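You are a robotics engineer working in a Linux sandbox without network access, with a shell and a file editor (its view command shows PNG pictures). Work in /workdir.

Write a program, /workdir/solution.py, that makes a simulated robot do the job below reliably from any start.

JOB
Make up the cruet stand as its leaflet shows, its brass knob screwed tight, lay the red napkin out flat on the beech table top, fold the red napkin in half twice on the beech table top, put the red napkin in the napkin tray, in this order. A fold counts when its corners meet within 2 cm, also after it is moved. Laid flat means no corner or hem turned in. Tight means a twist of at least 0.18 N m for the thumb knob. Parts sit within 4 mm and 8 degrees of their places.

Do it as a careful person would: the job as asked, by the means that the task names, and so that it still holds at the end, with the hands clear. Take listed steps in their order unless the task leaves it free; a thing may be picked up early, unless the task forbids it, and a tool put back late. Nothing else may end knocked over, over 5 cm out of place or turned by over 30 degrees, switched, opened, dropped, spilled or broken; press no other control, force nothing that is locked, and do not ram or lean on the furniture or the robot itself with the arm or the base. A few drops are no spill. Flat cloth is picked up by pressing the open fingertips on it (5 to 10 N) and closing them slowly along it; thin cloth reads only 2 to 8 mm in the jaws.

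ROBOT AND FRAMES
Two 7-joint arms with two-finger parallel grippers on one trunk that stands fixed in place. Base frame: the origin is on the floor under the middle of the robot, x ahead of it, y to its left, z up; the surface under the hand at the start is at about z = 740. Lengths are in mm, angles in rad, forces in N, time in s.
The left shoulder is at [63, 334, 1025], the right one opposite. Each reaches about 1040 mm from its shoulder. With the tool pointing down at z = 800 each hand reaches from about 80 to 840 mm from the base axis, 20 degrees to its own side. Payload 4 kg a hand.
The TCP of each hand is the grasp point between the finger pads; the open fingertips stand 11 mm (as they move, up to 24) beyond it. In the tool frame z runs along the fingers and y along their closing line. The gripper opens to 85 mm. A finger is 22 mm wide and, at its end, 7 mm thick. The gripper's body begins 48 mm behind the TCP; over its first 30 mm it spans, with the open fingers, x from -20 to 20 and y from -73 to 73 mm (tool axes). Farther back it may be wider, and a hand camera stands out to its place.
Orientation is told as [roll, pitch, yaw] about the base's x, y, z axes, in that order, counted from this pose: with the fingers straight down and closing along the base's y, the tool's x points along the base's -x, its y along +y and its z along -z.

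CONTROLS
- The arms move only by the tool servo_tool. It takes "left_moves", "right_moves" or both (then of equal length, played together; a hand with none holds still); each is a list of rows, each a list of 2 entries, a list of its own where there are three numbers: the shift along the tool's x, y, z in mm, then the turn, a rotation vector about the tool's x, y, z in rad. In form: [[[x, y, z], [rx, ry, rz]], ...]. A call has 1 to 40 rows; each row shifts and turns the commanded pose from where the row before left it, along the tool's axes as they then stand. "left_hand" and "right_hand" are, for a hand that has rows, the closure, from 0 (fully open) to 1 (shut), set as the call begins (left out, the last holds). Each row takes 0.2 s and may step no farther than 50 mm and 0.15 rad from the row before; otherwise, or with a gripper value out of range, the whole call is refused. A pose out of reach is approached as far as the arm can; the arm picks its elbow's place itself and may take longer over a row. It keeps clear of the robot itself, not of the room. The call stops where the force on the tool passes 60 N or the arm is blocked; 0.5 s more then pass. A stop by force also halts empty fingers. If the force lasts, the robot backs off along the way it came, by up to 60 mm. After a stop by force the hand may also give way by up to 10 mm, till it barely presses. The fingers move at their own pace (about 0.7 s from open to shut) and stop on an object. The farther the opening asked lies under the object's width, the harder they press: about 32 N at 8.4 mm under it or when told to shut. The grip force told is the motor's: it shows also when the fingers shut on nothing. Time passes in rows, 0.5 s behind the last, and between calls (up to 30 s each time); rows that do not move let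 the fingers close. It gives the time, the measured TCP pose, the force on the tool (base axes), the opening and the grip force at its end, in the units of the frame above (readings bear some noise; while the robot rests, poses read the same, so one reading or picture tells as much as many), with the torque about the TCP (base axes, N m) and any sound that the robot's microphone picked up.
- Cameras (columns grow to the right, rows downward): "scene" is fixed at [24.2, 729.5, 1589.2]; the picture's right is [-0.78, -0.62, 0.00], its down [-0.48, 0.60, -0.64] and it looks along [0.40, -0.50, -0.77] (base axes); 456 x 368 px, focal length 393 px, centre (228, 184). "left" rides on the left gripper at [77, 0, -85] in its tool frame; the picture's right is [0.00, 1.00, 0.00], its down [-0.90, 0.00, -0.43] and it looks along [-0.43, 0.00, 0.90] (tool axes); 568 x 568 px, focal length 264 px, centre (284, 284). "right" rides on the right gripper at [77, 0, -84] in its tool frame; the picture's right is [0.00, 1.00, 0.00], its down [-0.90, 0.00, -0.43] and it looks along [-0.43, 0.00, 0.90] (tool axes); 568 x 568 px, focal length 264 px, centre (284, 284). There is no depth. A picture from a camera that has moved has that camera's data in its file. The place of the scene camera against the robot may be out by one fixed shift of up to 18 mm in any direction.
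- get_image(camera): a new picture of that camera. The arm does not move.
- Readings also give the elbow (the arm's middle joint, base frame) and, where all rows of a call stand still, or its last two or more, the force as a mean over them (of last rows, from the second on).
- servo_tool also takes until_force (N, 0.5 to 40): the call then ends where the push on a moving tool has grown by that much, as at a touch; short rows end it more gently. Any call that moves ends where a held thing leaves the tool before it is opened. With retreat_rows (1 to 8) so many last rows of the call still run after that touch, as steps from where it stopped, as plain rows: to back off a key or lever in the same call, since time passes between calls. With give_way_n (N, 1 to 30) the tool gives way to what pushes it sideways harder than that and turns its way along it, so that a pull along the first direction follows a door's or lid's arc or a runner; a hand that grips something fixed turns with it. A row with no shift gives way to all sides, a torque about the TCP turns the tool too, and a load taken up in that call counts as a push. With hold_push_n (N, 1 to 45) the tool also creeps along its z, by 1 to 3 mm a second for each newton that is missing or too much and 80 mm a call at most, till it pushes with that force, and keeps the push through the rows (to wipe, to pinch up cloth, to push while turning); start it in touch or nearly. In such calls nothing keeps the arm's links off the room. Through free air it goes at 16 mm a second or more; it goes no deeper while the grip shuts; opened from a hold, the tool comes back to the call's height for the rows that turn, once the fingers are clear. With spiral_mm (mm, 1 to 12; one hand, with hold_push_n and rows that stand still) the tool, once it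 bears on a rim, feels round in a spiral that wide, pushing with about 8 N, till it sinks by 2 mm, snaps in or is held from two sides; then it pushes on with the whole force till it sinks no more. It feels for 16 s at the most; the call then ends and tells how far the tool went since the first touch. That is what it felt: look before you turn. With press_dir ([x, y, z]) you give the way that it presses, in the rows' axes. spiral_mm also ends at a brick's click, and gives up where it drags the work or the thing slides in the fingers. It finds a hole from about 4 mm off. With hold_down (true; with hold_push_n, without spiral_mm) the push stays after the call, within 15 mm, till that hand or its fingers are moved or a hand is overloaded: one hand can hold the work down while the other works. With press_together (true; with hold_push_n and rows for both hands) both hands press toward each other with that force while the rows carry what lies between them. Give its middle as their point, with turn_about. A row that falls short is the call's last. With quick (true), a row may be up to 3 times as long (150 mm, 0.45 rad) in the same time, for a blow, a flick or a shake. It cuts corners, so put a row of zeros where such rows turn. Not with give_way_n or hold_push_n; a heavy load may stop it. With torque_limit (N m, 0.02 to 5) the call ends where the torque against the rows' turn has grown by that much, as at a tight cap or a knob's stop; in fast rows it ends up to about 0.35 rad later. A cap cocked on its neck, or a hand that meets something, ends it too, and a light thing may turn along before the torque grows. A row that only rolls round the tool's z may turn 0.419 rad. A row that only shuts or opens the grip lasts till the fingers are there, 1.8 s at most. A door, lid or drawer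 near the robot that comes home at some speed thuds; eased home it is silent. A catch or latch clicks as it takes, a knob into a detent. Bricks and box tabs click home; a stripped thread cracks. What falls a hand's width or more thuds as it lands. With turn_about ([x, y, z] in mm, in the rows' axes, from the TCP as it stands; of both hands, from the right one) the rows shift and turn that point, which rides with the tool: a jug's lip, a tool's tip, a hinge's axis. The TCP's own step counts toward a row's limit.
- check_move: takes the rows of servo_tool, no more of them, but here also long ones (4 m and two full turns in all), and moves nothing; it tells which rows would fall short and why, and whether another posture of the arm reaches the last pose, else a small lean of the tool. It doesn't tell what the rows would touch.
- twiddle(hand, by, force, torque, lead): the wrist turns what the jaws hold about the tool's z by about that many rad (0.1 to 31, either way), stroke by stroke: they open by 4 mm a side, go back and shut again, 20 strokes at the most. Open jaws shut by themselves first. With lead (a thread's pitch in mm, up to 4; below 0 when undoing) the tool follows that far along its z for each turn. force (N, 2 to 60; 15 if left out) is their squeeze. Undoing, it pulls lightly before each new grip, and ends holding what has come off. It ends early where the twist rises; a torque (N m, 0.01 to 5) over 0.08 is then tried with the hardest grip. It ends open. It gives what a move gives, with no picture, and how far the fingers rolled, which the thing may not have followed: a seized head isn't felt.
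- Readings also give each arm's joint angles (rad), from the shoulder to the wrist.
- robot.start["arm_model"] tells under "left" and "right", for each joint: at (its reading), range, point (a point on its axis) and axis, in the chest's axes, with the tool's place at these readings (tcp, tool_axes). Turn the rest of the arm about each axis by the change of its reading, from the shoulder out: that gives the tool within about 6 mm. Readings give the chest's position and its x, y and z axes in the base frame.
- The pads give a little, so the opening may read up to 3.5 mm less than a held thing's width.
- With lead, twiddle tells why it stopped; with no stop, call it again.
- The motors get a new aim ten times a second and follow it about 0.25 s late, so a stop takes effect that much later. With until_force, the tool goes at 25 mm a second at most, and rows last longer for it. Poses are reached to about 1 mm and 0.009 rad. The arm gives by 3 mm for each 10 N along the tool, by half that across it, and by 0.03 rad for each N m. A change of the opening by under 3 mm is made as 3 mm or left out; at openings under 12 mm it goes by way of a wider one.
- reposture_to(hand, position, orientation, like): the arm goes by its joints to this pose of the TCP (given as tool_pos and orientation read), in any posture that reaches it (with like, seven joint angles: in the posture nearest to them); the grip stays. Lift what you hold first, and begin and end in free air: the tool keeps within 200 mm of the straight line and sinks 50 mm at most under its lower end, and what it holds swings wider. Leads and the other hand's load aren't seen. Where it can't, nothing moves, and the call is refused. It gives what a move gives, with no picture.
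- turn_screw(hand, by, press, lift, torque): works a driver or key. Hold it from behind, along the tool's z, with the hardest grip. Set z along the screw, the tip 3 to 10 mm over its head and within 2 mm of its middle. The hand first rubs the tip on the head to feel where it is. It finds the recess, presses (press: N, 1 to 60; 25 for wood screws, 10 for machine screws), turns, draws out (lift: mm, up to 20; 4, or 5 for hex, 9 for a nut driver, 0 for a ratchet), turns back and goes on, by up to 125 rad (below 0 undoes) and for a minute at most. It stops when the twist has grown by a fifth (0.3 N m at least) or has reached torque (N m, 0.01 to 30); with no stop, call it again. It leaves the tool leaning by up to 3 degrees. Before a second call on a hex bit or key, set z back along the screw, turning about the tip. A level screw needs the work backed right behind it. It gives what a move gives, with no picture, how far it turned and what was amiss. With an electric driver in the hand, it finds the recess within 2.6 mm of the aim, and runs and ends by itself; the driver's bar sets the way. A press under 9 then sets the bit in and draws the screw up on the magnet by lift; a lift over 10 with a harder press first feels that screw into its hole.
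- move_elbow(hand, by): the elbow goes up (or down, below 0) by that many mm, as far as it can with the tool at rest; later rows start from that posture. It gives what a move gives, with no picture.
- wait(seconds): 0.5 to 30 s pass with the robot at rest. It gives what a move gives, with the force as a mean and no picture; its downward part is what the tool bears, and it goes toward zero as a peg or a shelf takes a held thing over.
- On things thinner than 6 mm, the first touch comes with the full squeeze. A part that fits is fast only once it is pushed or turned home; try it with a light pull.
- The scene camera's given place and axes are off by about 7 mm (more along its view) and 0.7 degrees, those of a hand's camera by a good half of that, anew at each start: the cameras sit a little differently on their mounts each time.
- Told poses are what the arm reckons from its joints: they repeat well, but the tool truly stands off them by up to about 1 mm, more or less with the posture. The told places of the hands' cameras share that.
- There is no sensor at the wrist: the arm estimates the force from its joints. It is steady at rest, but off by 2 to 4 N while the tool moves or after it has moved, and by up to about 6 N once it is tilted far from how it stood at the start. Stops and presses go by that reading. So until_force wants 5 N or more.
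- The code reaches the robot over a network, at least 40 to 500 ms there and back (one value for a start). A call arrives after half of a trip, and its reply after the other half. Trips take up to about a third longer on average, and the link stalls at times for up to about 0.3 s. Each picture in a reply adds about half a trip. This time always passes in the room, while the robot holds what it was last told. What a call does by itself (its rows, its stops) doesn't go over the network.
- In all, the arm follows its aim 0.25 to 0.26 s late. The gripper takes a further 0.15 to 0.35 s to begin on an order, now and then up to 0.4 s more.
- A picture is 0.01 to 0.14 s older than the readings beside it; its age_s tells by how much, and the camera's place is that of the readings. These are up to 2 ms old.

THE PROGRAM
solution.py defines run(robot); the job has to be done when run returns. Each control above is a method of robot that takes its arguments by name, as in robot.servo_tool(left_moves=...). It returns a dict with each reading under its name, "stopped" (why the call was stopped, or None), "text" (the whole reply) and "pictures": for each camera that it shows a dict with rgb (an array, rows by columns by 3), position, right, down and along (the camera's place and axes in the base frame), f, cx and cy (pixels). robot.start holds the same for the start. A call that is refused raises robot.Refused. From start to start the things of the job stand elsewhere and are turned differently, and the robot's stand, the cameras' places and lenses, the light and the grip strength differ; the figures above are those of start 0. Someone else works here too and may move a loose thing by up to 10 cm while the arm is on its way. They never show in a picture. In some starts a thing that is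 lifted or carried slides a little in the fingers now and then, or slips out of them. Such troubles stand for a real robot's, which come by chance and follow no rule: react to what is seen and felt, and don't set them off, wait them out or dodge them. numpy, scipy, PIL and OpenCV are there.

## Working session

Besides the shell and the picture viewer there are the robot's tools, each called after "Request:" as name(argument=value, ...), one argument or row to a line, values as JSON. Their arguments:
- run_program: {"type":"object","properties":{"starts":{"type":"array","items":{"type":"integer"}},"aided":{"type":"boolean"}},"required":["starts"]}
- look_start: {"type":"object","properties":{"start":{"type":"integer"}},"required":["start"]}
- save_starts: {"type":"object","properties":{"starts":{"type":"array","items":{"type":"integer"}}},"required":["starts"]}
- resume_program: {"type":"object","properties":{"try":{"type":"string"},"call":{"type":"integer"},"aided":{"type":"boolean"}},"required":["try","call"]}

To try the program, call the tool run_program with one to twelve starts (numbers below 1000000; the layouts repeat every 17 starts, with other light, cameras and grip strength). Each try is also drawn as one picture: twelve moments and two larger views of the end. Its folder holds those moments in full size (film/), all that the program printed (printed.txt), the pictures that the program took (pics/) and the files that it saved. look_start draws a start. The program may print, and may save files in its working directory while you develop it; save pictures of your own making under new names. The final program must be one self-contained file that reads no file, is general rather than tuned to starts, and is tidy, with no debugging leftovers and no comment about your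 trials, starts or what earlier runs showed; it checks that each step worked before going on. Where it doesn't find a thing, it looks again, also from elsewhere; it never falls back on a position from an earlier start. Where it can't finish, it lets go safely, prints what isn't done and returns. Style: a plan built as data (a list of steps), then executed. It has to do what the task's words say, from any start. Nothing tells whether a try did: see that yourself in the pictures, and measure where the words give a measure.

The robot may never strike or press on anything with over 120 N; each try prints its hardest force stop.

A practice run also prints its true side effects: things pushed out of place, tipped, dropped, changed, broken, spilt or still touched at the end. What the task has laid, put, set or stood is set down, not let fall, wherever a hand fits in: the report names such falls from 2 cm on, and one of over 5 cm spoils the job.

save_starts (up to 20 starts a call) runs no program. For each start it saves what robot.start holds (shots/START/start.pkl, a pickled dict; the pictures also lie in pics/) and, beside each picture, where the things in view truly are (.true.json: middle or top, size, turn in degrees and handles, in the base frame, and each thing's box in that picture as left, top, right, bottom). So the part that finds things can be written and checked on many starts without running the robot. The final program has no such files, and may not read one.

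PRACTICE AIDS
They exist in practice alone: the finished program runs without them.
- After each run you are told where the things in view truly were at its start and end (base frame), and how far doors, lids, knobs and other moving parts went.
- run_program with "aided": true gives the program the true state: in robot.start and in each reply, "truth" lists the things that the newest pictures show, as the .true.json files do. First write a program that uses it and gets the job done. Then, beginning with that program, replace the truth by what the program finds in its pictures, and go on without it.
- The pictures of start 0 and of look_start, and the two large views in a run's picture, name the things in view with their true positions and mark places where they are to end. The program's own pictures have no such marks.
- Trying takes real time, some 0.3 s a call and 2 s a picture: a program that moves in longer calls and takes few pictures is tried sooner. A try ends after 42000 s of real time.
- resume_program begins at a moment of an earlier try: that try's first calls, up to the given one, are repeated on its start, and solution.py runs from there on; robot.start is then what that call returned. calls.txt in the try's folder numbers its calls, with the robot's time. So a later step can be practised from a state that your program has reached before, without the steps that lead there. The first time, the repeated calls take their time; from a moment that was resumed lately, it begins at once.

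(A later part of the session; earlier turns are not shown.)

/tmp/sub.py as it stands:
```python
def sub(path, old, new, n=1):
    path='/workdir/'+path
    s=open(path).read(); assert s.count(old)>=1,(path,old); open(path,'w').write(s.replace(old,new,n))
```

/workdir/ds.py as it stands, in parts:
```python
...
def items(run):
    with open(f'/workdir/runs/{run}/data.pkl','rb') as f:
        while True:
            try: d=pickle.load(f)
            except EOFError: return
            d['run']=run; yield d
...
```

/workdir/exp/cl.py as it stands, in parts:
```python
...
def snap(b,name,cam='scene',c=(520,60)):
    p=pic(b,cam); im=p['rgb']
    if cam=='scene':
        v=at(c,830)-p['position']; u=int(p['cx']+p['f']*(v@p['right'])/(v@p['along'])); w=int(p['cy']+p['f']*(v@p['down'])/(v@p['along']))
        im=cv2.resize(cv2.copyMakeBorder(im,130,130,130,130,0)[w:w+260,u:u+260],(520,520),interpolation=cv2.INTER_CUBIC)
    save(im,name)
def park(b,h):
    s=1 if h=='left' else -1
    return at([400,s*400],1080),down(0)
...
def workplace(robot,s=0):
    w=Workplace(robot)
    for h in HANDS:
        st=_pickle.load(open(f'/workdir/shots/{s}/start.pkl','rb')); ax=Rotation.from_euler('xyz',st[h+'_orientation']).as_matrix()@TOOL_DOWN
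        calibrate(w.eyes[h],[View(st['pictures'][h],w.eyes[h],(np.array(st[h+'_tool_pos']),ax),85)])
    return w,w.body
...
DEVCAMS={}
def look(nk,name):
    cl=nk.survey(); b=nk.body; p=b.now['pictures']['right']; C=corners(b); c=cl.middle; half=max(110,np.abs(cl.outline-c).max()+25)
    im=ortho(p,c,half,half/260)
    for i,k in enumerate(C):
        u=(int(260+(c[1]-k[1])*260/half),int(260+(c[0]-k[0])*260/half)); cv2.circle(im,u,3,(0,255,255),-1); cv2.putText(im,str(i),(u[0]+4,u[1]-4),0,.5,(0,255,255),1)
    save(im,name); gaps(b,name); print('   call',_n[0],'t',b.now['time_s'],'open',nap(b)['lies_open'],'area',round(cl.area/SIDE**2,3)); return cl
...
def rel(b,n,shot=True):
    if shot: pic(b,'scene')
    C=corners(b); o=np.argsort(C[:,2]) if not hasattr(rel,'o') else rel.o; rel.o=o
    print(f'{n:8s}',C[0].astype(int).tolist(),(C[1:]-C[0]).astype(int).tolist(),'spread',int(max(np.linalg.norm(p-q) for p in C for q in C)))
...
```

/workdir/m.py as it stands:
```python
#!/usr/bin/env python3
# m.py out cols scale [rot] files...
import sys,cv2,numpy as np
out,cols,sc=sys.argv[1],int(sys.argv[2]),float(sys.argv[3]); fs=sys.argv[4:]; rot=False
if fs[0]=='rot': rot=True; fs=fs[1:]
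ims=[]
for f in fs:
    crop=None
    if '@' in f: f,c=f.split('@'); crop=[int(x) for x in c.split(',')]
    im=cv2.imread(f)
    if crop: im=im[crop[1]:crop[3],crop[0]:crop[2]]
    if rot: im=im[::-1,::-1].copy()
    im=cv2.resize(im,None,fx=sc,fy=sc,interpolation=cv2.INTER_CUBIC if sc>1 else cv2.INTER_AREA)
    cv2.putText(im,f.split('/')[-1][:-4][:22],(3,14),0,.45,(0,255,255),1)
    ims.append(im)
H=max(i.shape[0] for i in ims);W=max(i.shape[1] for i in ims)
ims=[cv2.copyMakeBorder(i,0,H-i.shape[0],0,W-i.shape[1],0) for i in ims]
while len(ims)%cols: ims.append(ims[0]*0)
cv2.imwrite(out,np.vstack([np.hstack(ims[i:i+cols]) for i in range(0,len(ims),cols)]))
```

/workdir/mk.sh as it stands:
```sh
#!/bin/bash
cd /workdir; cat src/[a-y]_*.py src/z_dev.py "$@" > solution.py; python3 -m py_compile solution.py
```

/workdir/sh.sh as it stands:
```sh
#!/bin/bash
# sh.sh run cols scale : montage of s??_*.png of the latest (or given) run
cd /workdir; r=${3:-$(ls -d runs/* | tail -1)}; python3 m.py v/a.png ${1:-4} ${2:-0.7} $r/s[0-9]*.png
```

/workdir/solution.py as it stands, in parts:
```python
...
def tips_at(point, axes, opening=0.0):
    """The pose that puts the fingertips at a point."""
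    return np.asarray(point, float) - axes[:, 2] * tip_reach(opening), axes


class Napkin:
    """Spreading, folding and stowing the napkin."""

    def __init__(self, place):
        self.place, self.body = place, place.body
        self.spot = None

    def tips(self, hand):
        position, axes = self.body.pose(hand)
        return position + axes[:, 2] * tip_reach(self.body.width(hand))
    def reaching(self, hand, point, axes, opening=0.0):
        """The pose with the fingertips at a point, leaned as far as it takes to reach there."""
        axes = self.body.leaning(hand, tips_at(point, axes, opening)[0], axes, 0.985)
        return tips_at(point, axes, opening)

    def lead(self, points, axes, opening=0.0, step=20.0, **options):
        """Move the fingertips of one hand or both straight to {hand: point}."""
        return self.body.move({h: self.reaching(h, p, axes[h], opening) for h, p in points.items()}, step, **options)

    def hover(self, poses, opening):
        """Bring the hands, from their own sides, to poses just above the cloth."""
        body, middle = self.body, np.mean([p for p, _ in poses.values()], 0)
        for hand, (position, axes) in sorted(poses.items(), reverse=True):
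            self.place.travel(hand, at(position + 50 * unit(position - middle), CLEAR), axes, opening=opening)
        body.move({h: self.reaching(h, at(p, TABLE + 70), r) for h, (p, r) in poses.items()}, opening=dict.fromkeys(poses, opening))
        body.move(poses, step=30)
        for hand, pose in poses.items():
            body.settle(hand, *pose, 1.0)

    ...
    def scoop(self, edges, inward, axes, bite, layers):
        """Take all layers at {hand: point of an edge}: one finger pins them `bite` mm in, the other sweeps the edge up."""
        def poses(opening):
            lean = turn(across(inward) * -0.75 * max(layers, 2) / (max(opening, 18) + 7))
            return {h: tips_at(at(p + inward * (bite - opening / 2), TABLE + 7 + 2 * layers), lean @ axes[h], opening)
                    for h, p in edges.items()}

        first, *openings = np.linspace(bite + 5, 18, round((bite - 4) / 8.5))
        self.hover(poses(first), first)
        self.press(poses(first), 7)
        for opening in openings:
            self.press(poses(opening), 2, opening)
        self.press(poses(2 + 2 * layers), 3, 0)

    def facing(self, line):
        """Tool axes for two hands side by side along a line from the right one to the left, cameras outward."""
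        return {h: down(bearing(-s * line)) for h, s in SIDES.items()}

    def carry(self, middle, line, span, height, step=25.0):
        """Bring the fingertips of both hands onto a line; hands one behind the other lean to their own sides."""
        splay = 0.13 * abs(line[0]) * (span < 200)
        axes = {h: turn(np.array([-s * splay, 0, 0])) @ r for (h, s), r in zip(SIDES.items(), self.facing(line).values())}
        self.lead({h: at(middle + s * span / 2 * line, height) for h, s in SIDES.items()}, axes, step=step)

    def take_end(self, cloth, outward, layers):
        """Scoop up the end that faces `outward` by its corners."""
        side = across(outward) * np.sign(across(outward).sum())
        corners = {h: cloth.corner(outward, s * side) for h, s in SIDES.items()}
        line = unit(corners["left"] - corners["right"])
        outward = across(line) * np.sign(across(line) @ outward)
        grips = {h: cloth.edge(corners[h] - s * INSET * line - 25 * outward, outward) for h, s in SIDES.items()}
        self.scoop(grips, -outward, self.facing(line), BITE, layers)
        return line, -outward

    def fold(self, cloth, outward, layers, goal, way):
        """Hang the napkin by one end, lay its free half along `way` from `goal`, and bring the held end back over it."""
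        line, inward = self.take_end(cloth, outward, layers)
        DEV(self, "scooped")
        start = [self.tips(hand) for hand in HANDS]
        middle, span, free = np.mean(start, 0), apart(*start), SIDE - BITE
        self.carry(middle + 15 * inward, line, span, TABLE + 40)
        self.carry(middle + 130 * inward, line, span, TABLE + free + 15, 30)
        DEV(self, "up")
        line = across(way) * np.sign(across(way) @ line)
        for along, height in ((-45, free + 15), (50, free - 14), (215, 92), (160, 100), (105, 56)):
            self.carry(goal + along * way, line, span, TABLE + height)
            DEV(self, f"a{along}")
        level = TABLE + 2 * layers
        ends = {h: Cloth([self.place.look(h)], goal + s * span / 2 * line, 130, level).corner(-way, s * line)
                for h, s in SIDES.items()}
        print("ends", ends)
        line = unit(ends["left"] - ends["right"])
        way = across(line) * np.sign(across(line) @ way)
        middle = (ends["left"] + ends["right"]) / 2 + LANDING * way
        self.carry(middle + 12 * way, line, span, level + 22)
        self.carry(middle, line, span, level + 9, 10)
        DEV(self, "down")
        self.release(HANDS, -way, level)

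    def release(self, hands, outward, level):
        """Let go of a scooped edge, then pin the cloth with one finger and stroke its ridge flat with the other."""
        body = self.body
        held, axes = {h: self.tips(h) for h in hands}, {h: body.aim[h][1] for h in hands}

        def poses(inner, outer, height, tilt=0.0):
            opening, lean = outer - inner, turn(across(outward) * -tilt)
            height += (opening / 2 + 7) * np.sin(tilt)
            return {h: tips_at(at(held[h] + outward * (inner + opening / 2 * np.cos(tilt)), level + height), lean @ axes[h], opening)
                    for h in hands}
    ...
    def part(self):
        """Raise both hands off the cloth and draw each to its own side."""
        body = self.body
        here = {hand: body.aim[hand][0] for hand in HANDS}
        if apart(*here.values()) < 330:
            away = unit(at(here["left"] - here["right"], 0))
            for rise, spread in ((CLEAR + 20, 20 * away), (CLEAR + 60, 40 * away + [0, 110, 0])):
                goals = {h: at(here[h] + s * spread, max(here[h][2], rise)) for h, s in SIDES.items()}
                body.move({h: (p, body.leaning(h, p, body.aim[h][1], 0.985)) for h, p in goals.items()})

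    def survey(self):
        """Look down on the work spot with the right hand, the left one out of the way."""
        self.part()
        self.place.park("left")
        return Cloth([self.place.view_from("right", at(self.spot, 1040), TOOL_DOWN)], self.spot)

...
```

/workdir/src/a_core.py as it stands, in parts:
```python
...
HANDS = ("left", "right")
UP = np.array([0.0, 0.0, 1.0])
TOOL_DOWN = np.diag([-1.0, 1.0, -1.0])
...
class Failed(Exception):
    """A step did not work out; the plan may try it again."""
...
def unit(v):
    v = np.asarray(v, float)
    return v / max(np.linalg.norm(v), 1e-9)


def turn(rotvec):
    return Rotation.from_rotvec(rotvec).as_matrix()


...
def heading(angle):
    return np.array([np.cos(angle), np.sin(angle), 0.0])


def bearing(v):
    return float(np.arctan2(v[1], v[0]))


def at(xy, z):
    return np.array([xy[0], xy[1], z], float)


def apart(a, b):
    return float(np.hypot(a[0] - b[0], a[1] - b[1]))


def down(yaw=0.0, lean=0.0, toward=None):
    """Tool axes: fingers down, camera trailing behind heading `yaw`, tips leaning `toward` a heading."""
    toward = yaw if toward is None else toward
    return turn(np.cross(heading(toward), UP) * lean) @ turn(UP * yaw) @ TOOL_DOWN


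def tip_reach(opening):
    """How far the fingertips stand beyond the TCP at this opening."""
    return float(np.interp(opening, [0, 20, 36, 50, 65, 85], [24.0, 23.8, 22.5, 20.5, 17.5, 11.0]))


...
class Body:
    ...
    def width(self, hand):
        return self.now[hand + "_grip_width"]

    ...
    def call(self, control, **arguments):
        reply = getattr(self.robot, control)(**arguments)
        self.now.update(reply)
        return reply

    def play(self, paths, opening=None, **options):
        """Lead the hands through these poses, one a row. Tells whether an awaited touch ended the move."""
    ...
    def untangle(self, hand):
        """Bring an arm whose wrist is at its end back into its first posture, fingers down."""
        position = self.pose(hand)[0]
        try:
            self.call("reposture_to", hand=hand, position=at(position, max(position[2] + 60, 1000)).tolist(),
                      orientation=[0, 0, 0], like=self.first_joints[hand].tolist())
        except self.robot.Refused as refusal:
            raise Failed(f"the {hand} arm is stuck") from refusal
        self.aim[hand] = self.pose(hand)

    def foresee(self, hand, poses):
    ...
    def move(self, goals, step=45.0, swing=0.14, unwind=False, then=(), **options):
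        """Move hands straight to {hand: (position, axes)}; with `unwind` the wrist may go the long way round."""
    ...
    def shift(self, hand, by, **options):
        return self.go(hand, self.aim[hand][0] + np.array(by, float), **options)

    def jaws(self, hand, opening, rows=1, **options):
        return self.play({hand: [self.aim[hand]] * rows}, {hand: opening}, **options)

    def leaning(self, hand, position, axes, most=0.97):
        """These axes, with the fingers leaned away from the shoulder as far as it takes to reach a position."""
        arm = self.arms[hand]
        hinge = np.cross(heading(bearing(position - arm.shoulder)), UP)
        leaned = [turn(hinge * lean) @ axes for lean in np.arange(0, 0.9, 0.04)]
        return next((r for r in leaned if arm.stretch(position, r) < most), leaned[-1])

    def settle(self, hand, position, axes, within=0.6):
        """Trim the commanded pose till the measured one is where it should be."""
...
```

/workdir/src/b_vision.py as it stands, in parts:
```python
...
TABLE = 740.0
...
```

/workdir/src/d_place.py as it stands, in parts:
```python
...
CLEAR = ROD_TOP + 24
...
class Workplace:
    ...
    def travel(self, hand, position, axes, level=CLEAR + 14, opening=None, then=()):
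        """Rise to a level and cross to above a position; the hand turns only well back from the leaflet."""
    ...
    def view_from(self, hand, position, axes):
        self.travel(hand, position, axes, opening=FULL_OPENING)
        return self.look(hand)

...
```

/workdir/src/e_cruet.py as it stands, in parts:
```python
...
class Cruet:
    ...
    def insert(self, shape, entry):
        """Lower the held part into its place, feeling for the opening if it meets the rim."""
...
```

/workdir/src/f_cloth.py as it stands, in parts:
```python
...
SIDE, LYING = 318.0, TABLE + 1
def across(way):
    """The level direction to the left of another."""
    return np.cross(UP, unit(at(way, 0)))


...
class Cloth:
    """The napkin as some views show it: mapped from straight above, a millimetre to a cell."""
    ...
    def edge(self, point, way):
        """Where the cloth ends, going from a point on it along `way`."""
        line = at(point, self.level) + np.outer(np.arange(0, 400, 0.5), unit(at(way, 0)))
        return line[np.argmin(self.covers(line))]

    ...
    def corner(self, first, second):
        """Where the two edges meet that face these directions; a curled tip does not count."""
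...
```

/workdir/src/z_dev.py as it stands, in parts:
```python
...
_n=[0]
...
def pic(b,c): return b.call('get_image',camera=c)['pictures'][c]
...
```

View /workdir/v/a.png

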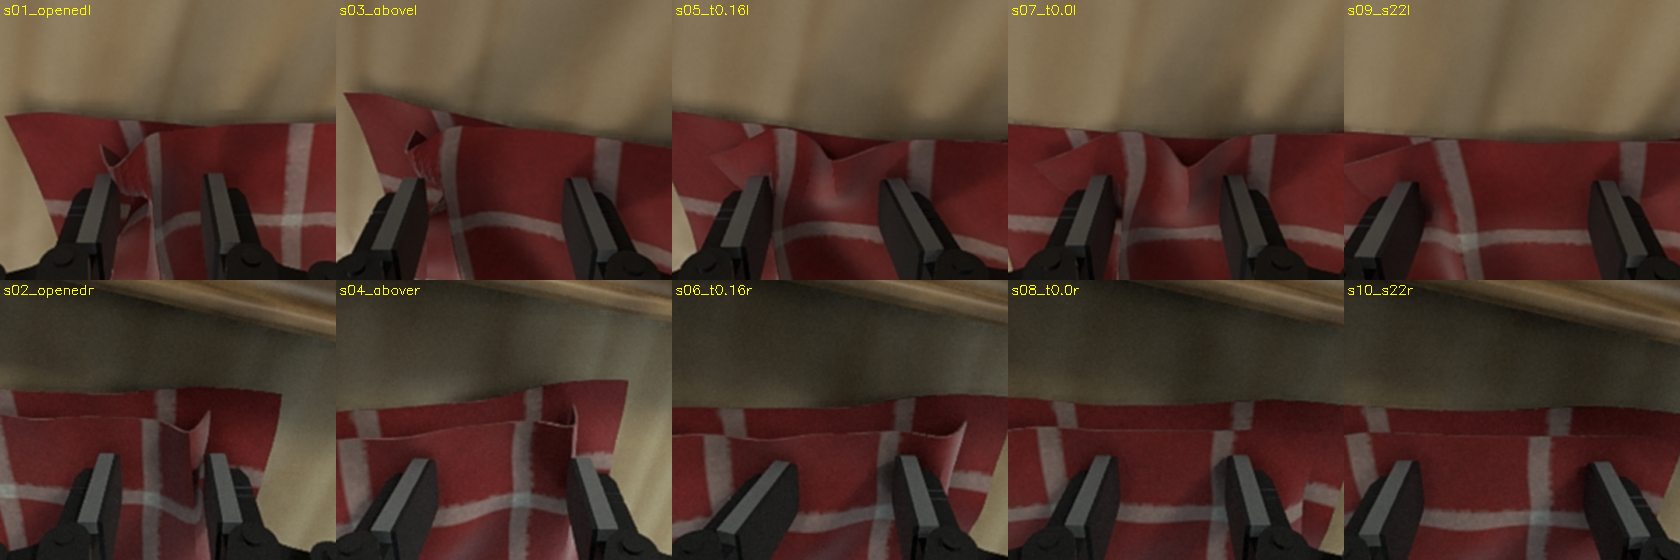

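```bash
cd /workdir; cp src/g_napkin.py exp/old_slay1.txt; cat > src/g_napkin.py <<'E'


# ---------------------------------------------------------------- handling the napkin

SIDES = {"left": 1, "right": -1}
INSET, BITE = 21.0, 46.0


def tips_at(point, axes, opening=0.0):
    """The pose that puts the fingertips at a point."""
    return np.asarray(point, float) - axes[:, 2] * tip_reach(opening), axes


def stance(anchors, outward, axes, inner, outer, height=0.0, tilt=0.0):
    """Poses and opening that put the pads so far outward of {hand: anchor}, the outer finger raised by a tilt."""
    opening, lean = outer - inner, turn(across(outward) * -tilt)
    offset = outward * (inner + opening / 2 * np.cos(tilt)) + UP * (height + (opening / 2 + 7) * abs(np.sin(tilt)))
    return {h: tips_at(point + offset, lean @ axes[h], opening) for h, point in anchors.items()}, opening


class Napkin:
    """Spreading, folding and stowing the napkin."""

    def __init__(self, place):
        self.place, self.body = place, place.body
        self.spot = None

    def tips(self, hand):
        position, axes = self.body.pose(hand)
        return position + axes[:, 2] * tip_reach(self.body.width(hand))

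    def reaching(self, hand, point, axes, opening=0.0):
        """The pose with the fingertips at a point, leaned as far as it takes to reach there."""
        axes = self.body.leaning(hand, tips_at(point, axes, opening)[0], axes, 0.985)
        return tips_at(point, axes, opening)

    def lead(self, points, axes, opening=0.0, step=20.0, **options):
        """Move the fingertips of one hand or both straight to {hand: point}."""
        return self.body.move({h: self.reaching(h, p, axes[h], opening) for h, p in points.items()}, step, **options)

    def hover(self, poses, opening):
        """Bring the hands, from their own sides, to poses just above the cloth."""
        body, middle = self.body, np.mean([p for p, _ in poses.values()], 0)
        for hand, (position, axes) in sorted(poses.items(), reverse=True):
            self.place.travel(hand, at(position + 50 * unit(position - middle), CLEAR), axes, opening=opening)
        body.move({h: self.reaching(h, at(p, TABLE + 70), r) for h, (p, r) in poses.items()}, opening=dict.fromkeys(poses, opening))
        body.move(poses, step=30)
        for hand, pose in poses.items():
            body.settle(hand, *pose, 1.0)

    def assume(self, poses, opening, step=45.0):
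        self.body.move(poses, step, opening=dict.fromkeys(poses, opening))

    def bear(self, stances, force):
        """Press down on the cloth in the first stance, and keep pressing while the fingers go through the others."""
        body = self.body
        for (last, _), (poses, opening) in zip([stances[0], *stances], stances):
            rows = 7 if poses is last else 3
            body.play({h: [(at(p, body.aim[h][0][2] + min(p[2] - last[h][0][2], 0)), r)] * rows for h, (p, r) in poses.items()},
                      dict.fromkeys(poses, opening), hold_push_n=force)
            body.aim.update({hand: body.pose(hand) for hand in poses})
            DEV(self, f"w{opening:.0f}", 2)

    def scoop(self, edges, outward, axes, bite, layers):
        """Take all layers at {hand: point of an edge}: one finger pins them `bite` mm in, the other sweeps the edge up."""
        edges = {h: at(p, TABLE + 7 + 2 * layers) for h, p in edges.items()}
        openings = [*np.linspace(bite + 5, 18, round((bite - 4) / 8.5)), 2 + 2 * layers]
        stances = [stance(edges, outward, axes, -bite, w - bite, tilt=-0.75 * max(layers, 2) / (max(w, 18) + 7)) for w in openings]
        self.hover(*stances[0])
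        self.bear([*stances[:-1], (stances[-1][0], 0)], 7)

    def release(self, hands, outward, level):
        """Let go of a scooped edge, then pin the cloth with one finger and stroke its ridge flat with the other."""
        held, axes = {h: at(self.tips(h), level) for h in hands}, {h: self.body.aim[h][1] for h in hands}
        for *shape, step in ((-15, 15, 9, 0, 4), (-15, 15, 26, 0, 20), (-38, 12, 26, 0, 8), (-38, 12, 4, 0.36, 20)):
            self.assume(*stance(held, outward, axes, *shape), step)
        strokes = ((12, 0.36), (12, 0.28), (7, 0.16), (2, 0), (12, 0), (22, 0), (32, 0))
        self.bear([stance(held, outward, axes, -38, outer, tilt=tilt) for outer, tilt in strokes], 6)
        self.assume(*stance(held, outward, axes, -38, 32, 70))

    def facing(self, line):
        """Tool axes for two hands side by side along a line from the right one to the left, cameras outward."""
        return {h: down(bearing(-s * line)) for h, s in SIDES.items()}

    def carry(self, middle, line, span, height, step=25.0):
        """Bring the fingertips of both hands onto a line; hands one behind the other lean to their own sides."""
        splay = 0.13 * abs(line[0]) * (span < 200)
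        axes = {h: turn(np.array([-s * splay, 0, 0])) @ r for (h, s), r in zip(SIDES.items(), self.facing(line).values())}
        self.lead({h: at(middle + s * span / 2 * line, height) for h, s in SIDES.items()}, axes, step=step)

    def take_end(self, cloth, outward, layers):
        """Scoop up the end that faces `outward` by its corners."""
        side = across(outward) * np.sign(across(outward).sum())
        corners = {h: cloth.corner(outward, s * side) for h, s in SIDES.items()}
        line = unit(corners["left"] - corners["right"])
        outward = across(line) * np.sign(across(line) @ outward)
        grips = {h: cloth.edge(corners[h] - s * INSET * line - 25 * outward, outward) for h, s in SIDES.items()}
        self.scoop(grips, outward, self.facing(line), BITE, layers)
        return line, -outward

    def fold(self, cloth, outward, layers, goal, way):
        """Hang the napkin by one end, lay its free half along `way` from `goal`, and bring the held end back over it."""
        line, inward = self.take_end(cloth, outward, layers)
        DEV(self, "scooped")
        start = [self.tips(hand) for hand in HANDS]
        middle, span, free = np.mean(start, 0), apart(*start), SIDE - BITE
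        self.carry(middle + 15 * inward, line, span, TABLE + 40)
        self.carry(middle + 130 * inward, line, span, TABLE + free + 15, 30)
        DEV(self, "up")
        line = across(way) * np.sign(across(way) @ line)
        for along, height in ((-45, free + 15), (50, free - 14), (215, 92), (160, 100), (105, 72)):
            self.carry(goal + along * way, line, span, TABLE + height)
            DEV(self, f"a{along}", 1 if along == 105 else 2)
        level = TABLE + 2 * layers
        ends = {h: Cloth([self.place.look(h)], goal + s * span / 2 * line, 130, level).corner(-way, s * line)
                for h, s in SIDES.items()}
        print("ends", [e[:2].round().tolist() for e in ends.values()])
        line = unit(ends["left"] - ends["right"])
        way = across(line) * np.sign(across(line) @ way)
        middle = (ends["left"] + ends["right"]) / 2 + (23 + 10 * layers) * way
        self.carry(middle + 14 * way, line, span, level + 36)
        self.carry(middle, line, span, level + 9, 10)
        DEV(self, "down")
        self.release(HANDS, -way, level)

    def part(self):
        """Raise both hands off the cloth and draw each to its own side."""
        body = self.body
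        here = {hand: body.aim[hand][0] for hand in HANDS}
        if apart(*here.values()) < 330:
            away = unit(at(here["left"] - here["right"], 0))
            for rise, spread in ((CLEAR + 20, 20 * away), (CLEAR + 60, 40 * away + [0, 110, 0])):
                goals = {h: at(here[h] + s * spread, max(here[h][2], rise)) for h, s in SIDES.items()}
                body.move({h: (p, body.leaning(h, p, body.aim[h][1], 0.985)) for h, p in goals.items()})

    def survey(self):
        """Look down on the work spot with the right hand, the left one out of the way."""
        self.part()
        self.place.park("left")
        return Cloth([self.place.view_from("right", at(self.spot, 1040), TOOL_DOWN)], self.spot)

    def stow(self, cloth, tray):
        """Draw the folded napkin by its spine over the tray's rim, low, so that its layers stay together."""
        outward, axes = np.array([0.0, -1.0, 0.0]), {"right": TOOL_DOWN}
        self.scoop({"right": cloth.edge(cloth.middle, outward)}, outward, axes, 66, 4)
        DEV(self, "scooped")
        start = self.tips("right")
        for point in (start + [0, -25, 30], at(tray + [0, 160, 0], 800), at(tray + [0, 50, 0], 805),
                      at(tray + [0, -25, 0], 790), at(tray + [0, -35, 0], 757)):
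            self.lead({"right": point}, axes)
            DEV(self, "drag")
        self.body.jaws("right", 40)
        self.body.shift("right", 100 * UP)
E
cat >> exp/cl.py <<'E'
VERB=[1]
def DEV(nk,tag,level=1):
    b=nk.body
    if level>VERB[0] and tag not in DEVCAMS: return
    for h in DEVCAMS.get(tag,''): snap(b,tag+h,{'l':'left','r':'right','s':'scene'}[h],*([(458,-200)] if h=='s' else []))
    if not DEVCAMS.get(tag): pic(b,'scene')
    C=corners(b)
    if max(np.linalg.norm(p-q) for p in C for q in C)<70: rel(b,tag,False)
    else: print(f'{tag:8s}',C.astype(int).tolist())
    if tag in ('scooped','down'): print('   tips',[(nk.tips(h).round().astype(int).tolist(),b.width(h)) for h in HANDS])
E
cat > exp/g12.py <<'E'
def run(robot):
    w,b=workplace(robot); nk=Napkin(w); X,Y=np.eye(3)[:2]
    nk.spot=np.array([480.,110,741]); cl=nk.survey()
    way=heading(0.25)
    nk.fold(cl,-X,1,np.array([400.,60,741]),way)
    nk.spot=np.array([480.,80,741]); cl=look(nk,'fold1')
    nk.fold(cl,across(way),2,np.array([460.,170,741]),-Y)
    nk.spot=np.array([460.,90,741]); cl=look(nk,'fold2'); rel(b,'end',False)
    nk.stow(cl,np.array([458.,-220,745]))
    nk.spot=np.array([458.,-220,745]); cl=look(nk,'tray'); rel(b,'end',False)
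E
./mk.sh exp/cl.py exp/g12.py
```

```text
(no output)
```

Request:
resume_program(
  try="060_start0",
  call=173,
  aided=true,
)

```text
start 0: the program crashed; ended at 482 s after 39 calls; force stops 0; side effects: tt napkin is still touched; picture: runs/071_start0/film.png
truly, at the start (base frame, mm): cruet stand middle [625.0, 358.0, 803.0], turned -108.0 degrees; handle post middle [487.0, 543.0, 796.0], turned -90.0 degrees; salt shaker middle [344.0, 370.0, 778.0], turned -42.0 degrees; pepper shaker middle [376.0, 288.0, 778.0], turned 62.0 degrees; sesame oil cruet middle [481.0, 378.0, 784.0], turned -110.0 degrees; rice vinegar cruet middle [376.0, 443.0, 784.0], turned -11.0 degrees; thumb knob middle [441.0, 585.0, 751.0], turned -153.0 degrees; red napkin middle [765.0, -213.0, 770.0], its own corners [[749.0, -84.0, 759.0], [663.0, -251.0, 756.0], [801.0, -341.0, 757.0], [862.0, -172.0, 757.0]], 32% lying open; beech table top top [648.0, 100.0, 740.0], turned -90.0 degrees; napkin tray top [458.0, -220.0, 745.0], turned -90.0 degrees; napkin tray middle [458.0, -220.0, 754.0], turned -90.0 degrees; peg board middle [457.0, 543.0, 755.0], turned -90.0 degrees; leaflet middle [848.0, 332.0, 873.0], turned -89.0 degrees
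truly, at the end (base frame, mm): cruet stand middle [625.0, 358.0, 803.0], turned -108.0 degrees; handle post middle [487.0, 543.0, 796.0], turned -90.0 degrees; salt shaker middle [344.0, 370.0, 778.0], turned -42.0 degrees; pepper shaker middle [335.0, 536.0, 778.0], turned 61.0 degrees; sesame oil cruet middle [481.0, 378.0, 784.0], turned -110.0 degrees; rice vinegar cruet middle [376.0, 443.0, 784.0], turned -11.0 degrees; thumb knob middle [441.0, 585.0, 751.0], turned -153.0 degrees; red napkin middle [478.0, 77.0, 743.0], its own corners [[367.0, 212.0, 745.0], [373.0, 198.0, 742.0], [446.0, -85.0, 742.0], [446.0, -88.0, 741.0]], 48% lying open; beech table top top [648.0, 100.0, 740.0], turned -90.0 degrees; napkin tray middle [458.0, -220.0, 754.0], turned -90.0 degrees; linen basket middle [764.0, -214.0, 758.0], turned -111.0 degrees; peg board middle [457.0, 543.0, 755.0], turned -90.0 degrees; leaflet middle [848.0, 332.0, 873.0], turned -89.0 degrees
scooped  [[643, 271, 741], [374, 261, 749], [371, -34, 747], [638, -45, 741]]
   tips [([375, 241, 741], 2.3), ([372, -15, 741], 2.0)]
up       [[516, 266, 750], [503, 260, 1032], [503, -34, 1031], [526, -41, 755]]
a105     [[368, 212, 745], [465, 228, 820], [538, -58, 816], [454, -91, 741]]
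ends [[367.0, 214.0], [453.0, -94.0]]
down     [[367, 212, 745], [402, 211, 759], [482, -75, 755], [452, -91, 741]]
   tips [([408, 192, 751], 2.3), ([477, -56, 749], 2.0)]
Traceback (most recent call last):
  File "solution.py", line 1880, in run
    nk.fold(cl,-X,1,np.array([400.,60,741]),way)
    ~~~~~~~^^^^^^^^^^^^^^^^^^^^^^^^^^^^^^^^^^^^^
  File "solution.py", line 1608, in fold
    self.release(HANDS, -way, level)
    ~~~~~~~~~~~~^^^^^^^^^^^^^^^^^^^^
  File "solution.py", line 1562, in release
    self.bear([stance(held, outward, axes, -38, outer, tilt=tilt) for outer, tilt in strokes], 6)
    ~~~~~~~~~^^^^^^^^^^^^^^^^^^^^^^^^^^^^^^^^^^^^^^^^^^^^^^^^^^^^^^^^^^^^^^^^^^^^^^^^^^^^^^^^^^^^
  File "solution.py", line 1543, in bear
    body.play({h: [(at(p, body.aim[h][0][2] + min(p[2] - last[h][0][2], 0)), r)] * rows for h, (p, r) in poses.items()},
    ~~~~~~~~~^^^^^^^^^^^^^^^^^^^^^^^^^^^^^^^^^^^^^^^^^^^^^^^^^^^^^^^^^^^^^^^^^^^^^^^^^^^^^^^^^^^^^^^^^^^^^^^^^^^^^^^^^^^
  File "solution.py", line 1765, in _play2
    try: return _play(self,*a,**k)
                ~~~~~^^^^^^^^^^^^^
  File "solution.py", line 182, in play
    reply = self.call("servo_tool", **moves, **options)
  File "solution.py", line 1648, in _logged
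    t=_time.time(); r=_call(self,control,**a); _n[0]+=1
                      ~~~~~^^^^^^^^^^^^^^^^^^
  File "solution.py", line 168, in call
    reply = getattr(self.robot, control)(**arguments)
Refused: row 1 steps farther than a row can; nothing moved
```

```bash
cd /workdir && ./sh.sh 3 0.8
```

```text
[ WARN:0@0.011] global loadsave.cpp:275 findDecoder imread_('runs/071_start0/s[0-9]*.png'): can't open/read file: check file path/integrity
Traceback (most recent call last):
  File "/workdir/m.py", line 13, in <module>
    im=cv2.resize(im,None,fx=sc,fy=sc,interpolation=cv2.INTER_CUBIC if sc>1 else cv2.INTER_AREA)
cv2.error: OpenCV(4.12.0) /io/opencv/modules/imgproc/src/resize.cpp:4208: error: (-215:Assertion failed) !ssize.empty() in function 'resize'
```

View /workdir/v/a.png

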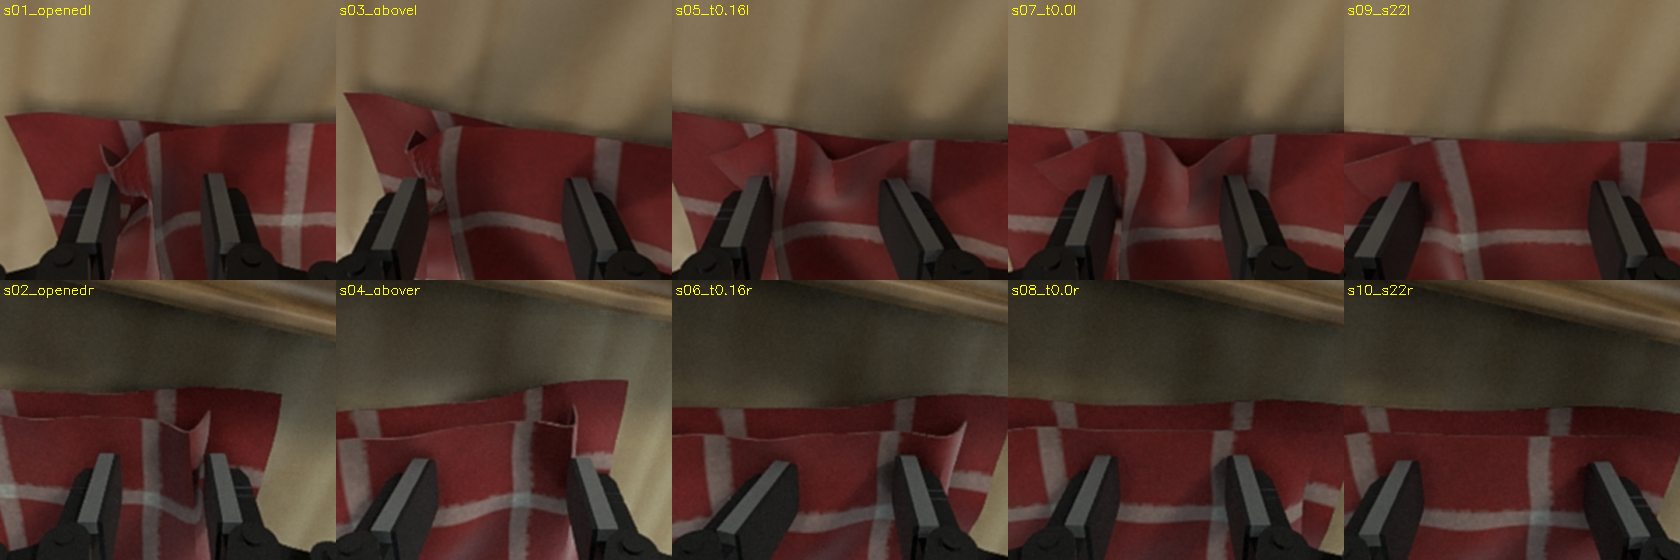

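```bash
cd /workdir && cat > /tmp/e.py <<'E'
import sys; sys.path.insert(0,'/tmp')
from sub import sub
sub('src/g_napkin.py','((12, 0.36), (12, 0.28), (7, 0.16), (2, 0),','((12, 0.36), (12, 0.25), (7, 0.125), (2, 0),')
sub('src/a_core.py','''        reply = getattr(self.robot, control)(**arguments)
''','''        try:
            reply = getattr(self.robot, control)(**arguments)
        except self.robot.Refused as refusal:
            raise Failed(f"{control} was refused: {refusal}") from refusal
''')
sub('src/a_core.py','''        try:
            self.call("reposture_to", hand=hand, position=at(position, max(position[2] + 60, 1000)).tolist(),
                      orientation=[0, 0, 0], like=self.first_joints[hand].tolist())
        except self.robot.Refused as refusal:
            raise Failed(f"the {hand} arm is stuck") from refusal
''','''        self.call("reposture_to", hand=hand, position=at(position, max(position[2] + 60, 1000)).tolist(),
                  orientation=[0, 0, 0], like=self.first_joints[hand].tolist())
''')
E
python3 /tmp/e.py; grep -n "Refused" src/*.py; sed -i '2i rm -f /workdir/v/a.png' sh.sh; cat sh.sh; ./mk.sh exp/cl.py exp/g12.py
```

```text
src/a_core.py:170:        except self.robot.Refused as refusal:
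#!/bin/bash
rm -f /workdir/v/a.png
# sh.sh run cols scale : montage of s??_*.png of the latest (or given) run
cd /workdir; r=${3:-$(ls -d runs/* | tail -1)}; python3 m.py v/a.png ${1:-4} ${2:-0.7} $r/s[0-9]*.png
```

Request:
resume_program(
  try="060_start0",
  call=173,
  aided=true,
)

```text
start 0: the program ran to its end; ended at 617 s after 126 calls; force stops 0; side effects: none; picture: runs/072_start0/film.png
truly, at the start (base frame, mm): cruet stand middle [625.0, 358.0, 803.0], turned -108.0 degrees; handle post middle [487.0, 543.0, 796.0], turned -90.0 degrees; salt shaker middle [344.0, 370.0, 778.0], turned -42.0 degrees; pepper shaker middle [376.0, 288.0, 778.0], turned 62.0 degrees; sesame oil cruet middle [481.0, 378.0, 784.0], turned -110.0 degrees; rice vinegar cruet middle [376.0, 443.0, 784.0], turned -11.0 degrees; thumb knob middle [441.0, 585.0, 751.0], turned -153.0 degrees; red napkin middle [765.0, -213.0, 770.0], its own corners [[749.0, -84.0, 759.0], [663.0, -251.0, 756.0], [801.0, -341.0, 757.0], [862.0, -172.0, 757.0]], 32% lying open; beech table top top [648.0, 100.0, 740.0], turned -90.0 degrees; napkin tray top [458.0, -220.0, 745.0], turned -90.0 degrees; napkin tray middle [458.0, -220.0, 754.0], turned -90.0 degrees; peg board middle [457.0, 543.0, 755.0], turned -90.0 degrees; leaflet middle [848.0, 332.0, 873.0], turned -89.0 degrees
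truly, at the end (base frame, mm): cruet stand middle [625.0, 358.0, 803.0], turned -108.0 degrees; handle post middle [487.0, 543.0, 796.0], turned -90.0 degrees; salt shaker middle [344.0, 370.0, 778.0], turned -42.0 degrees; pepper shaker middle [335.0, 536.0, 778.0], turned 61.0 degrees; sesame oil cruet middle [481.0, 378.0, 784.0], turned -110.0 degrees; rice vinegar cruet middle [376.0, 443.0, 784.0], turned -11.0 degrees; thumb knob middle [441.0, 585.0, 751.0], turned -153.0 degrees; red napkin middle [463.0, -239.0, 752.0], its own corners [[395.0, -172.0, 759.0], [406.0, -184.0, 756.0], [386.0, -156.0, 749.0], [417.0, -146.0, 746.0]], 27% lying open; beech table top top [648.0, 100.0, 740.0], turned -90.0 degrees; napkin tray top [458.0, -220.0, 745.0], turned -90.0 degrees; napkin tray middle [458.0, -220.0, 754.0], turned -90.0 degrees; peg board middle [457.0, 543.0, 755.0], turned -90.0 degrees; splash collar middle [423.0, -515.0, 753.0], turned -90.0 degrees; linen basket middle [764.0, -214.0, 758.0], turned -111.0 degrees
scooped  [[644, 271, 741], [373, 260, 752], [371, -34, 744], [639, -45, 741]]
   tips [([374, 240, 741], 2.0), ([372, -15, 741], 2.0)]
up       [[501, 286, 756], [503, 259, 1039], [502, -35, 1029], [508, -25, 741]]
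a105     [[366, 229, 745], [465, 229, 823], [539, -57, 816], [436, -76, 741]]
ends [[365.0, 231.0], [434.0, -79.0]]
down     [[363, 229, 745], [399, 227, 762], [464, -61, 755], [436, -76, 741]]
   tips [([404, 208, 751], 2.0), ([460, -41, 752], 2.0)]
fold1    [[361, 228, 746], [386, 213, 741], [436, -70, 742], [430, -78, 741]] gaps [29, 10, 313, 287, 307, 294]
   call 51 t 502.6 open 0.51 area 0.471
scooped  [[367, 188, 743], [393, 192, 763], [437, -69, 742], [431, -77, 741]]
   tips [([504, 212, 741], 8.9), ([391, 190, 742], 7.9)]
up       [[397, 57, 1024], [424, 59, 1047], [406, 54, 753], [421, 66, 742]]
a105     [[378, 66, 810], [405, 61, 833], [380, 151, 744], [404, 170, 741]]
ends [[539.0, 168.0], [383.0, 155.0]]
down     [383, 113, 751] [[27, -2, 23], [-4, 37, -7], [20, 57, -10]] spread 67
   tips [([522, 124, 754], 3.6), ([407, 113, 753], 2.6)]
fold2    [[396, 166, 754], [412, 158, 746], [383, 170, 745], [408, 189, 741]] gaps [19, 31, 29, 31, 16, 31]
   call 97 t 580.4 open 0.28 area 0.264
end      [396, 166, 754] [[16, -8, -8], [-13, 4, -9], [12, 23, -13]] spread 31
scooped  [401, 174, 756] [[14, -14, -8], [-14, 7, -11], [13, 23, -15]] spread 37
   tips [([399, 419, 1063], 70.0), ([466, 80, 744], 7.3)]
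drag     [405, 136, 754] [[11, -14, -7], [-12, 12, -10], [18, 24, -13]] spread 39
drag     [396, 5, 752] [[12, -9, -3], [-10, 12, -8], [20, 24, -11]] spread 34
drag     [392, -112, 781] [[13, -2, -6], [-10, 20, -9], [20, 32, -13]] spread 39
drag     [395, -172, 759] [[11, -10, -7], [-10, 16, -11], [20, 26, -13]] spread 37
drag     [395, -172, 759] [[11, -12, -4], [-9, 16, -10], [22, 26, -13]] spread 40
tray     [[395, -172, 759], [406, -184, 756], [386, -156, 749], [417, -146, 746]] gaps [16, 32, 36, 35, 20, 40]
   call 126 t 616.1 open 0.27 area 0.253
end      [395, -172, 759] [[11, -12, -3], [-9, 16, -10], [22, 26, -13]] spread 40
```

```bash
cd /workdir && ./sh.sh 3 0.8
```

```text
(no output)
```

View /workdir/v/a.png

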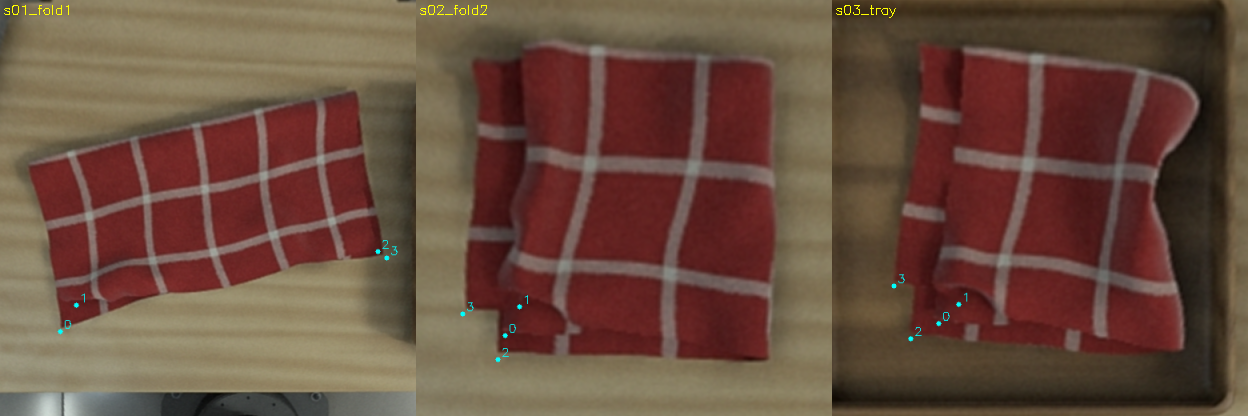

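```bash
cd /workdir; cat exp/old_classical.txt | cut -c1-200
```

```text
# ---------------------------------------------------------------- handling the napkin

SIDES = {"left": 1, "right": -1}
LANDING = {1: 3.0, 2: -6.0}


def tips_at(point, axes, opening=0.0):
    """The pose that puts the fingertips at a point."""
    return np.asarray(point, float) - axes[:, 2] * tip_reach(opening), axes


class Napkin:
    """Spreading, folding and stowing the napkin."""

    def __init__(self, place):
        self.place, self.body = place, place.body
        self.spot = None

    def tips(self, hand):
        position, axes = self.body.pose(hand)
        return position + axes[:, 2] * tip_reach(self.body.width(hand))

    def reaching(self, hand, point, axes, opening=0.0):
        """The pose with the fingertips at a point, leaned as far as it takes to reach there."""
        axes = self.body.leaning(hand, tips_at(point, axes, opening)[0], axes, 0.985)
        return tips_at(point, axes, opening)

    def lead(self, points, axes, opening=0.0, step=20.0, **options):
        """Move the fingertips of one hand or both straight to {hand: point}."""
        return self.body.move({h: self.reaching(h, p, axes[h], opening) for h, p in points.items()}, step, **options)

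    def hover(self, poses, opening):
        """Bring the hands, from their own sides, to poses just above the cloth."""
        body, middle = self.body, np.mean([p for p, _ in poses.values()], 0)
        for hand, (position, axes) in sorted(poses.items(), reverse=True):
            self.place.travel(hand, at(position + 50 * unit(position - middle), CLEAR), axes, opening=opening)
        body.move({h: self.reaching(h, at(p, TABLE + 70), r) for h, (p, r) in poses.items()}, opening=dict.fromkeys(poses, opening))
        body.move(poses, step=30)
        for hand, pose in poses.items():
            body.settle(hand, *pose, 1.0)

    def press(self, poses, rows, opening=None, force=7):
        """Bear on the cloth while the hands shift to these poses and the fingers to an opening."""
        body = self.body
        body.play({h: [(at(p, body.aim[h][0][2]), r)] * rows for h, (p, r) in poses.items()},
                  None if opening is None else dict.fromkeys(poses, opening), hold_push_n=force)
        body.aim.update({hand: body.pose(hand) for hand in poses})

    def scoop(self, edges, inward, axes, bite, layers):
        """Take all layers at {hand: point of an edge}: one finger pins them `bite` mm in, the other sweeps the edge up."""
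        def poses(opening):
            lean = turn(across(inward) * -0.75 * max(layers, 2) / (max(opening, 18) + 7))
            return {h: tips_at(at(p + inward * (bite - opening / 2), TABLE + 7 + 2 * layers), lean @ axes[h], opening)
                    for h, p in edges.items()}

        first, *openings = np.linspace(bite + 5, 18, round((bite - 4) / 8.5))
        self.hover(poses(first), first)
        self.press(poses(first), 7)
        for opening in openings:
            self.press(poses(opening), 2, opening)
        self.press(poses(2 + 2 * layers), 3, 0)

    def fold(self, cloth, way, layers, shift, bite=46.0):
        """Carry the end that lies against `way` over to the other end, and lay it there off by `shift`."""
        side = across(way) * np.sign(across(way).sum())

        def end(corners, toward):
            line = unit(corners["left"] - corners["right"])
            outward = across(line) * np.sign(across(line) @ toward)
            return line, outward, {h: down(bearing(-s * line)) for h, s in SIDES.items()}

        corners = {h: cloth.corner(-way, s * side) for h, s in SIDES.items()}
        line, behind, axes = end(corners, -way)
        grips = {h: cloth.edge(corners[h] - s * 21 * line - 25 * behind, behind) for h, s in SIDES.items()}
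        goals = {h: cloth.corner(way, s * side) for h, s in SIDES.items()}
        print("corners", corners, "goals", goals)
        self.scoop(grips, -behind, axes, bite, layers)
        DEV(self, "scooped")
        start = {hand: self.tips(hand) for hand in HANDS}
        line, ahead, final = end(goals, way)
        top = TABLE + 4 * layers

        def stops():
            middle = (goals["left"] + goals["right"]) / 2 + shift - ahead * (bite + LANDING[layers])
            return {h: middle + s * apart(*start.values()) / 2 * line for h, s in SIDES.items()}

        def carry(share, height):
            points = {h: at(start[h] + share * (stop - start[h]), height) for h, stop in stops().items()}
            self.lead(points, final if share > 0.3 else axes)

        apex = top + 0.42 * apart(start["left"], stops()["left"])
        for share, height in ((0.08, top + 20), (0.5, apex), (0.85, top + 45)):
            carry(share, height)
        for hand, sign in SIDES.items():
            seen = Cloth([self.place.look(hand)], goals[hand], 110, TABLE + 2 * layers).corner(ahead, sign * line)
            print("again", hand, seen.round(1), (seen - goals[hand]).round(1))
            if apart(seen, goals[hand]) < 20:
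                goals[hand] = seen
        DEV(self, "above")
        line, ahead, final = end(goals, way)
        for share, height in ((0.95, top + 24), (1.0, top + 7)):
            carry(share, height)
        DEV(self, "down")
        stop = stops()
        self.body.move({h: self.reaching(h, at(stop[h] + 12 * ahead, top + 5), final[h], 30) for h in HANDS}, 6, opening=dict.fromkeys(HANDS, 30))
        DEV(self, "opened")
        self.lead({h: at(stop[h] + (bite + 18) * ahead, top + 5) for h in HANDS}, final, 30, step=12)
        DEV(self, "swept")
        self.lead({h: at(stop[h] + (bite + 18) * ahead, top + 70) for h in HANDS}, final, 30, step=40)

    def part(self):
        """Raise both hands off the cloth and draw each to its own side."""
        body = self.body
        here = {hand: body.aim[hand][0] for hand in HANDS}
        if apart(*here.values()) < 330:
            away = unit(at(here["left"] - here["right"], 0))
            for rise, spread in ((CLEAR + 20, 20 * away), (CLEAR + 60, 40 * away + [0, 110, 0])):
                goals = {h: at(here[h] + s * spread, max(here[h][2], rise)) for h, s in SIDES.items()}
                body.move({h: (p, body.leaning(h, p, body.aim[h][1], 0.985)) for h, p in goals.items()})

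    def survey(self):
        """Look down on the work spot with the right hand, the left one out of the way."""
        self.part()
        self.place.park("left")
        return Cloth([self.place.view_from("right", at(self.spot, 1040), TOOL_DOWN)], self.spot)
```

```bash
cd /workdir && cat > exp/flip.py <<'E'
def flip_to_down(nk,cloth,way,layers,landing=42):
    self=nk
    side = across(way) * np.sign(across(way).sum())
    goals = {h: cloth.corner(way, s * side) for h, s in SIDES.items()}
    line0, inward = self.take_end(cloth, -way, layers)
    DEV(self,'scooped')
    start=[self.tips(h) for h in HANDS]; m0,span=np.mean(start,0),apart(*start); top=TABLE+2*layers
    def aim():
        line=unit(goals['left']-goals['right']); ahead=across(line)*np.sign(across(line)@way)
        return (goals['left']+goals['right'])/2-landing*ahead,line,ahead
    m1,line,ahead=aim(); apex=0.42*apart(m0,m1)
    for share,h in ((.08,24),(.5,apex+4),(.8,66)):
        self.carry(m0+share*(m1-m0),unit(line0+share*(line-line0)),span,top+h)
    for h,s in SIDES.items():
        seen=Cloth([self.place.look(h)],goals[h],130,top).corner(ahead,s*line); print('again',h,seen.round(1),(seen-goals[h]).round(1))
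        if apart(seen,goals[h])<20: goals[h]=seen
    DEV(self,'above'); m1,line,ahead=aim()
    self.carry(m1-14*ahead,line,span,top+36); self.carry(m1,line,span,top+2*layers+6,10)
    DEV(self,'down'); print('down at call',_n[0])
    return ahead,top+2*layers
def unroll(nk,ahead,level,path):
    held, axes = {h: at(nk.tips(h), level) for h in HANDS}, {h: nk.body.aim[h][1] for h in HANDS}
    for i,(inner,op,height,step) in enumerate(path):
        nk.assume(*stance(held,ahead,axes,inner,inner+op,height),step); DEV(nk,f'u{i}')
    nk.assume(*stance(held,ahead,axes,inner,inner+op,70))
E
cat > exp/g13.py <<'E'
DEVCAMS.update(u0='lr',u1='lr',u2='lr',u3='lr',u4='lr')
def run(robot):
    w,b=workplace(robot); nk=Napkin(w); X,Y=np.eye(3)[:2]
    nk.spot=np.array([480.,80,741]); cl=nk.survey()
    ahead,level=flip_to_down(nk,cl,across(heading(.25)),2)
    unroll(nk,ahead,level,((-2,44,2,4),(4,44,2,3),(13,44,10,3),(24,44,12,4),(48,44,8,8)))
    nk.spot=np.array([460.,140,741]); cl=look(nk,'fold2'); rel(b,'end',False)
E
./mk.sh exp/cl.py exp/flip.py exp/g13.py
cat > cm.sh <<'E'
#!/bin/bash
# cropped montage of the hand views of the latest run, left row over right row: cm.sh cols scale
cd /workdir; rm -f v/a.png; d=$(ls -d runs/*/ | tail -1)
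python3 m.py v/a.png $1 $2 $(for p in $d/s??_*l.png $d/s??_*r.png; do [ -f $p ] && echo $p@164,190,404,390; done)
E
```

```text
(no output)
```

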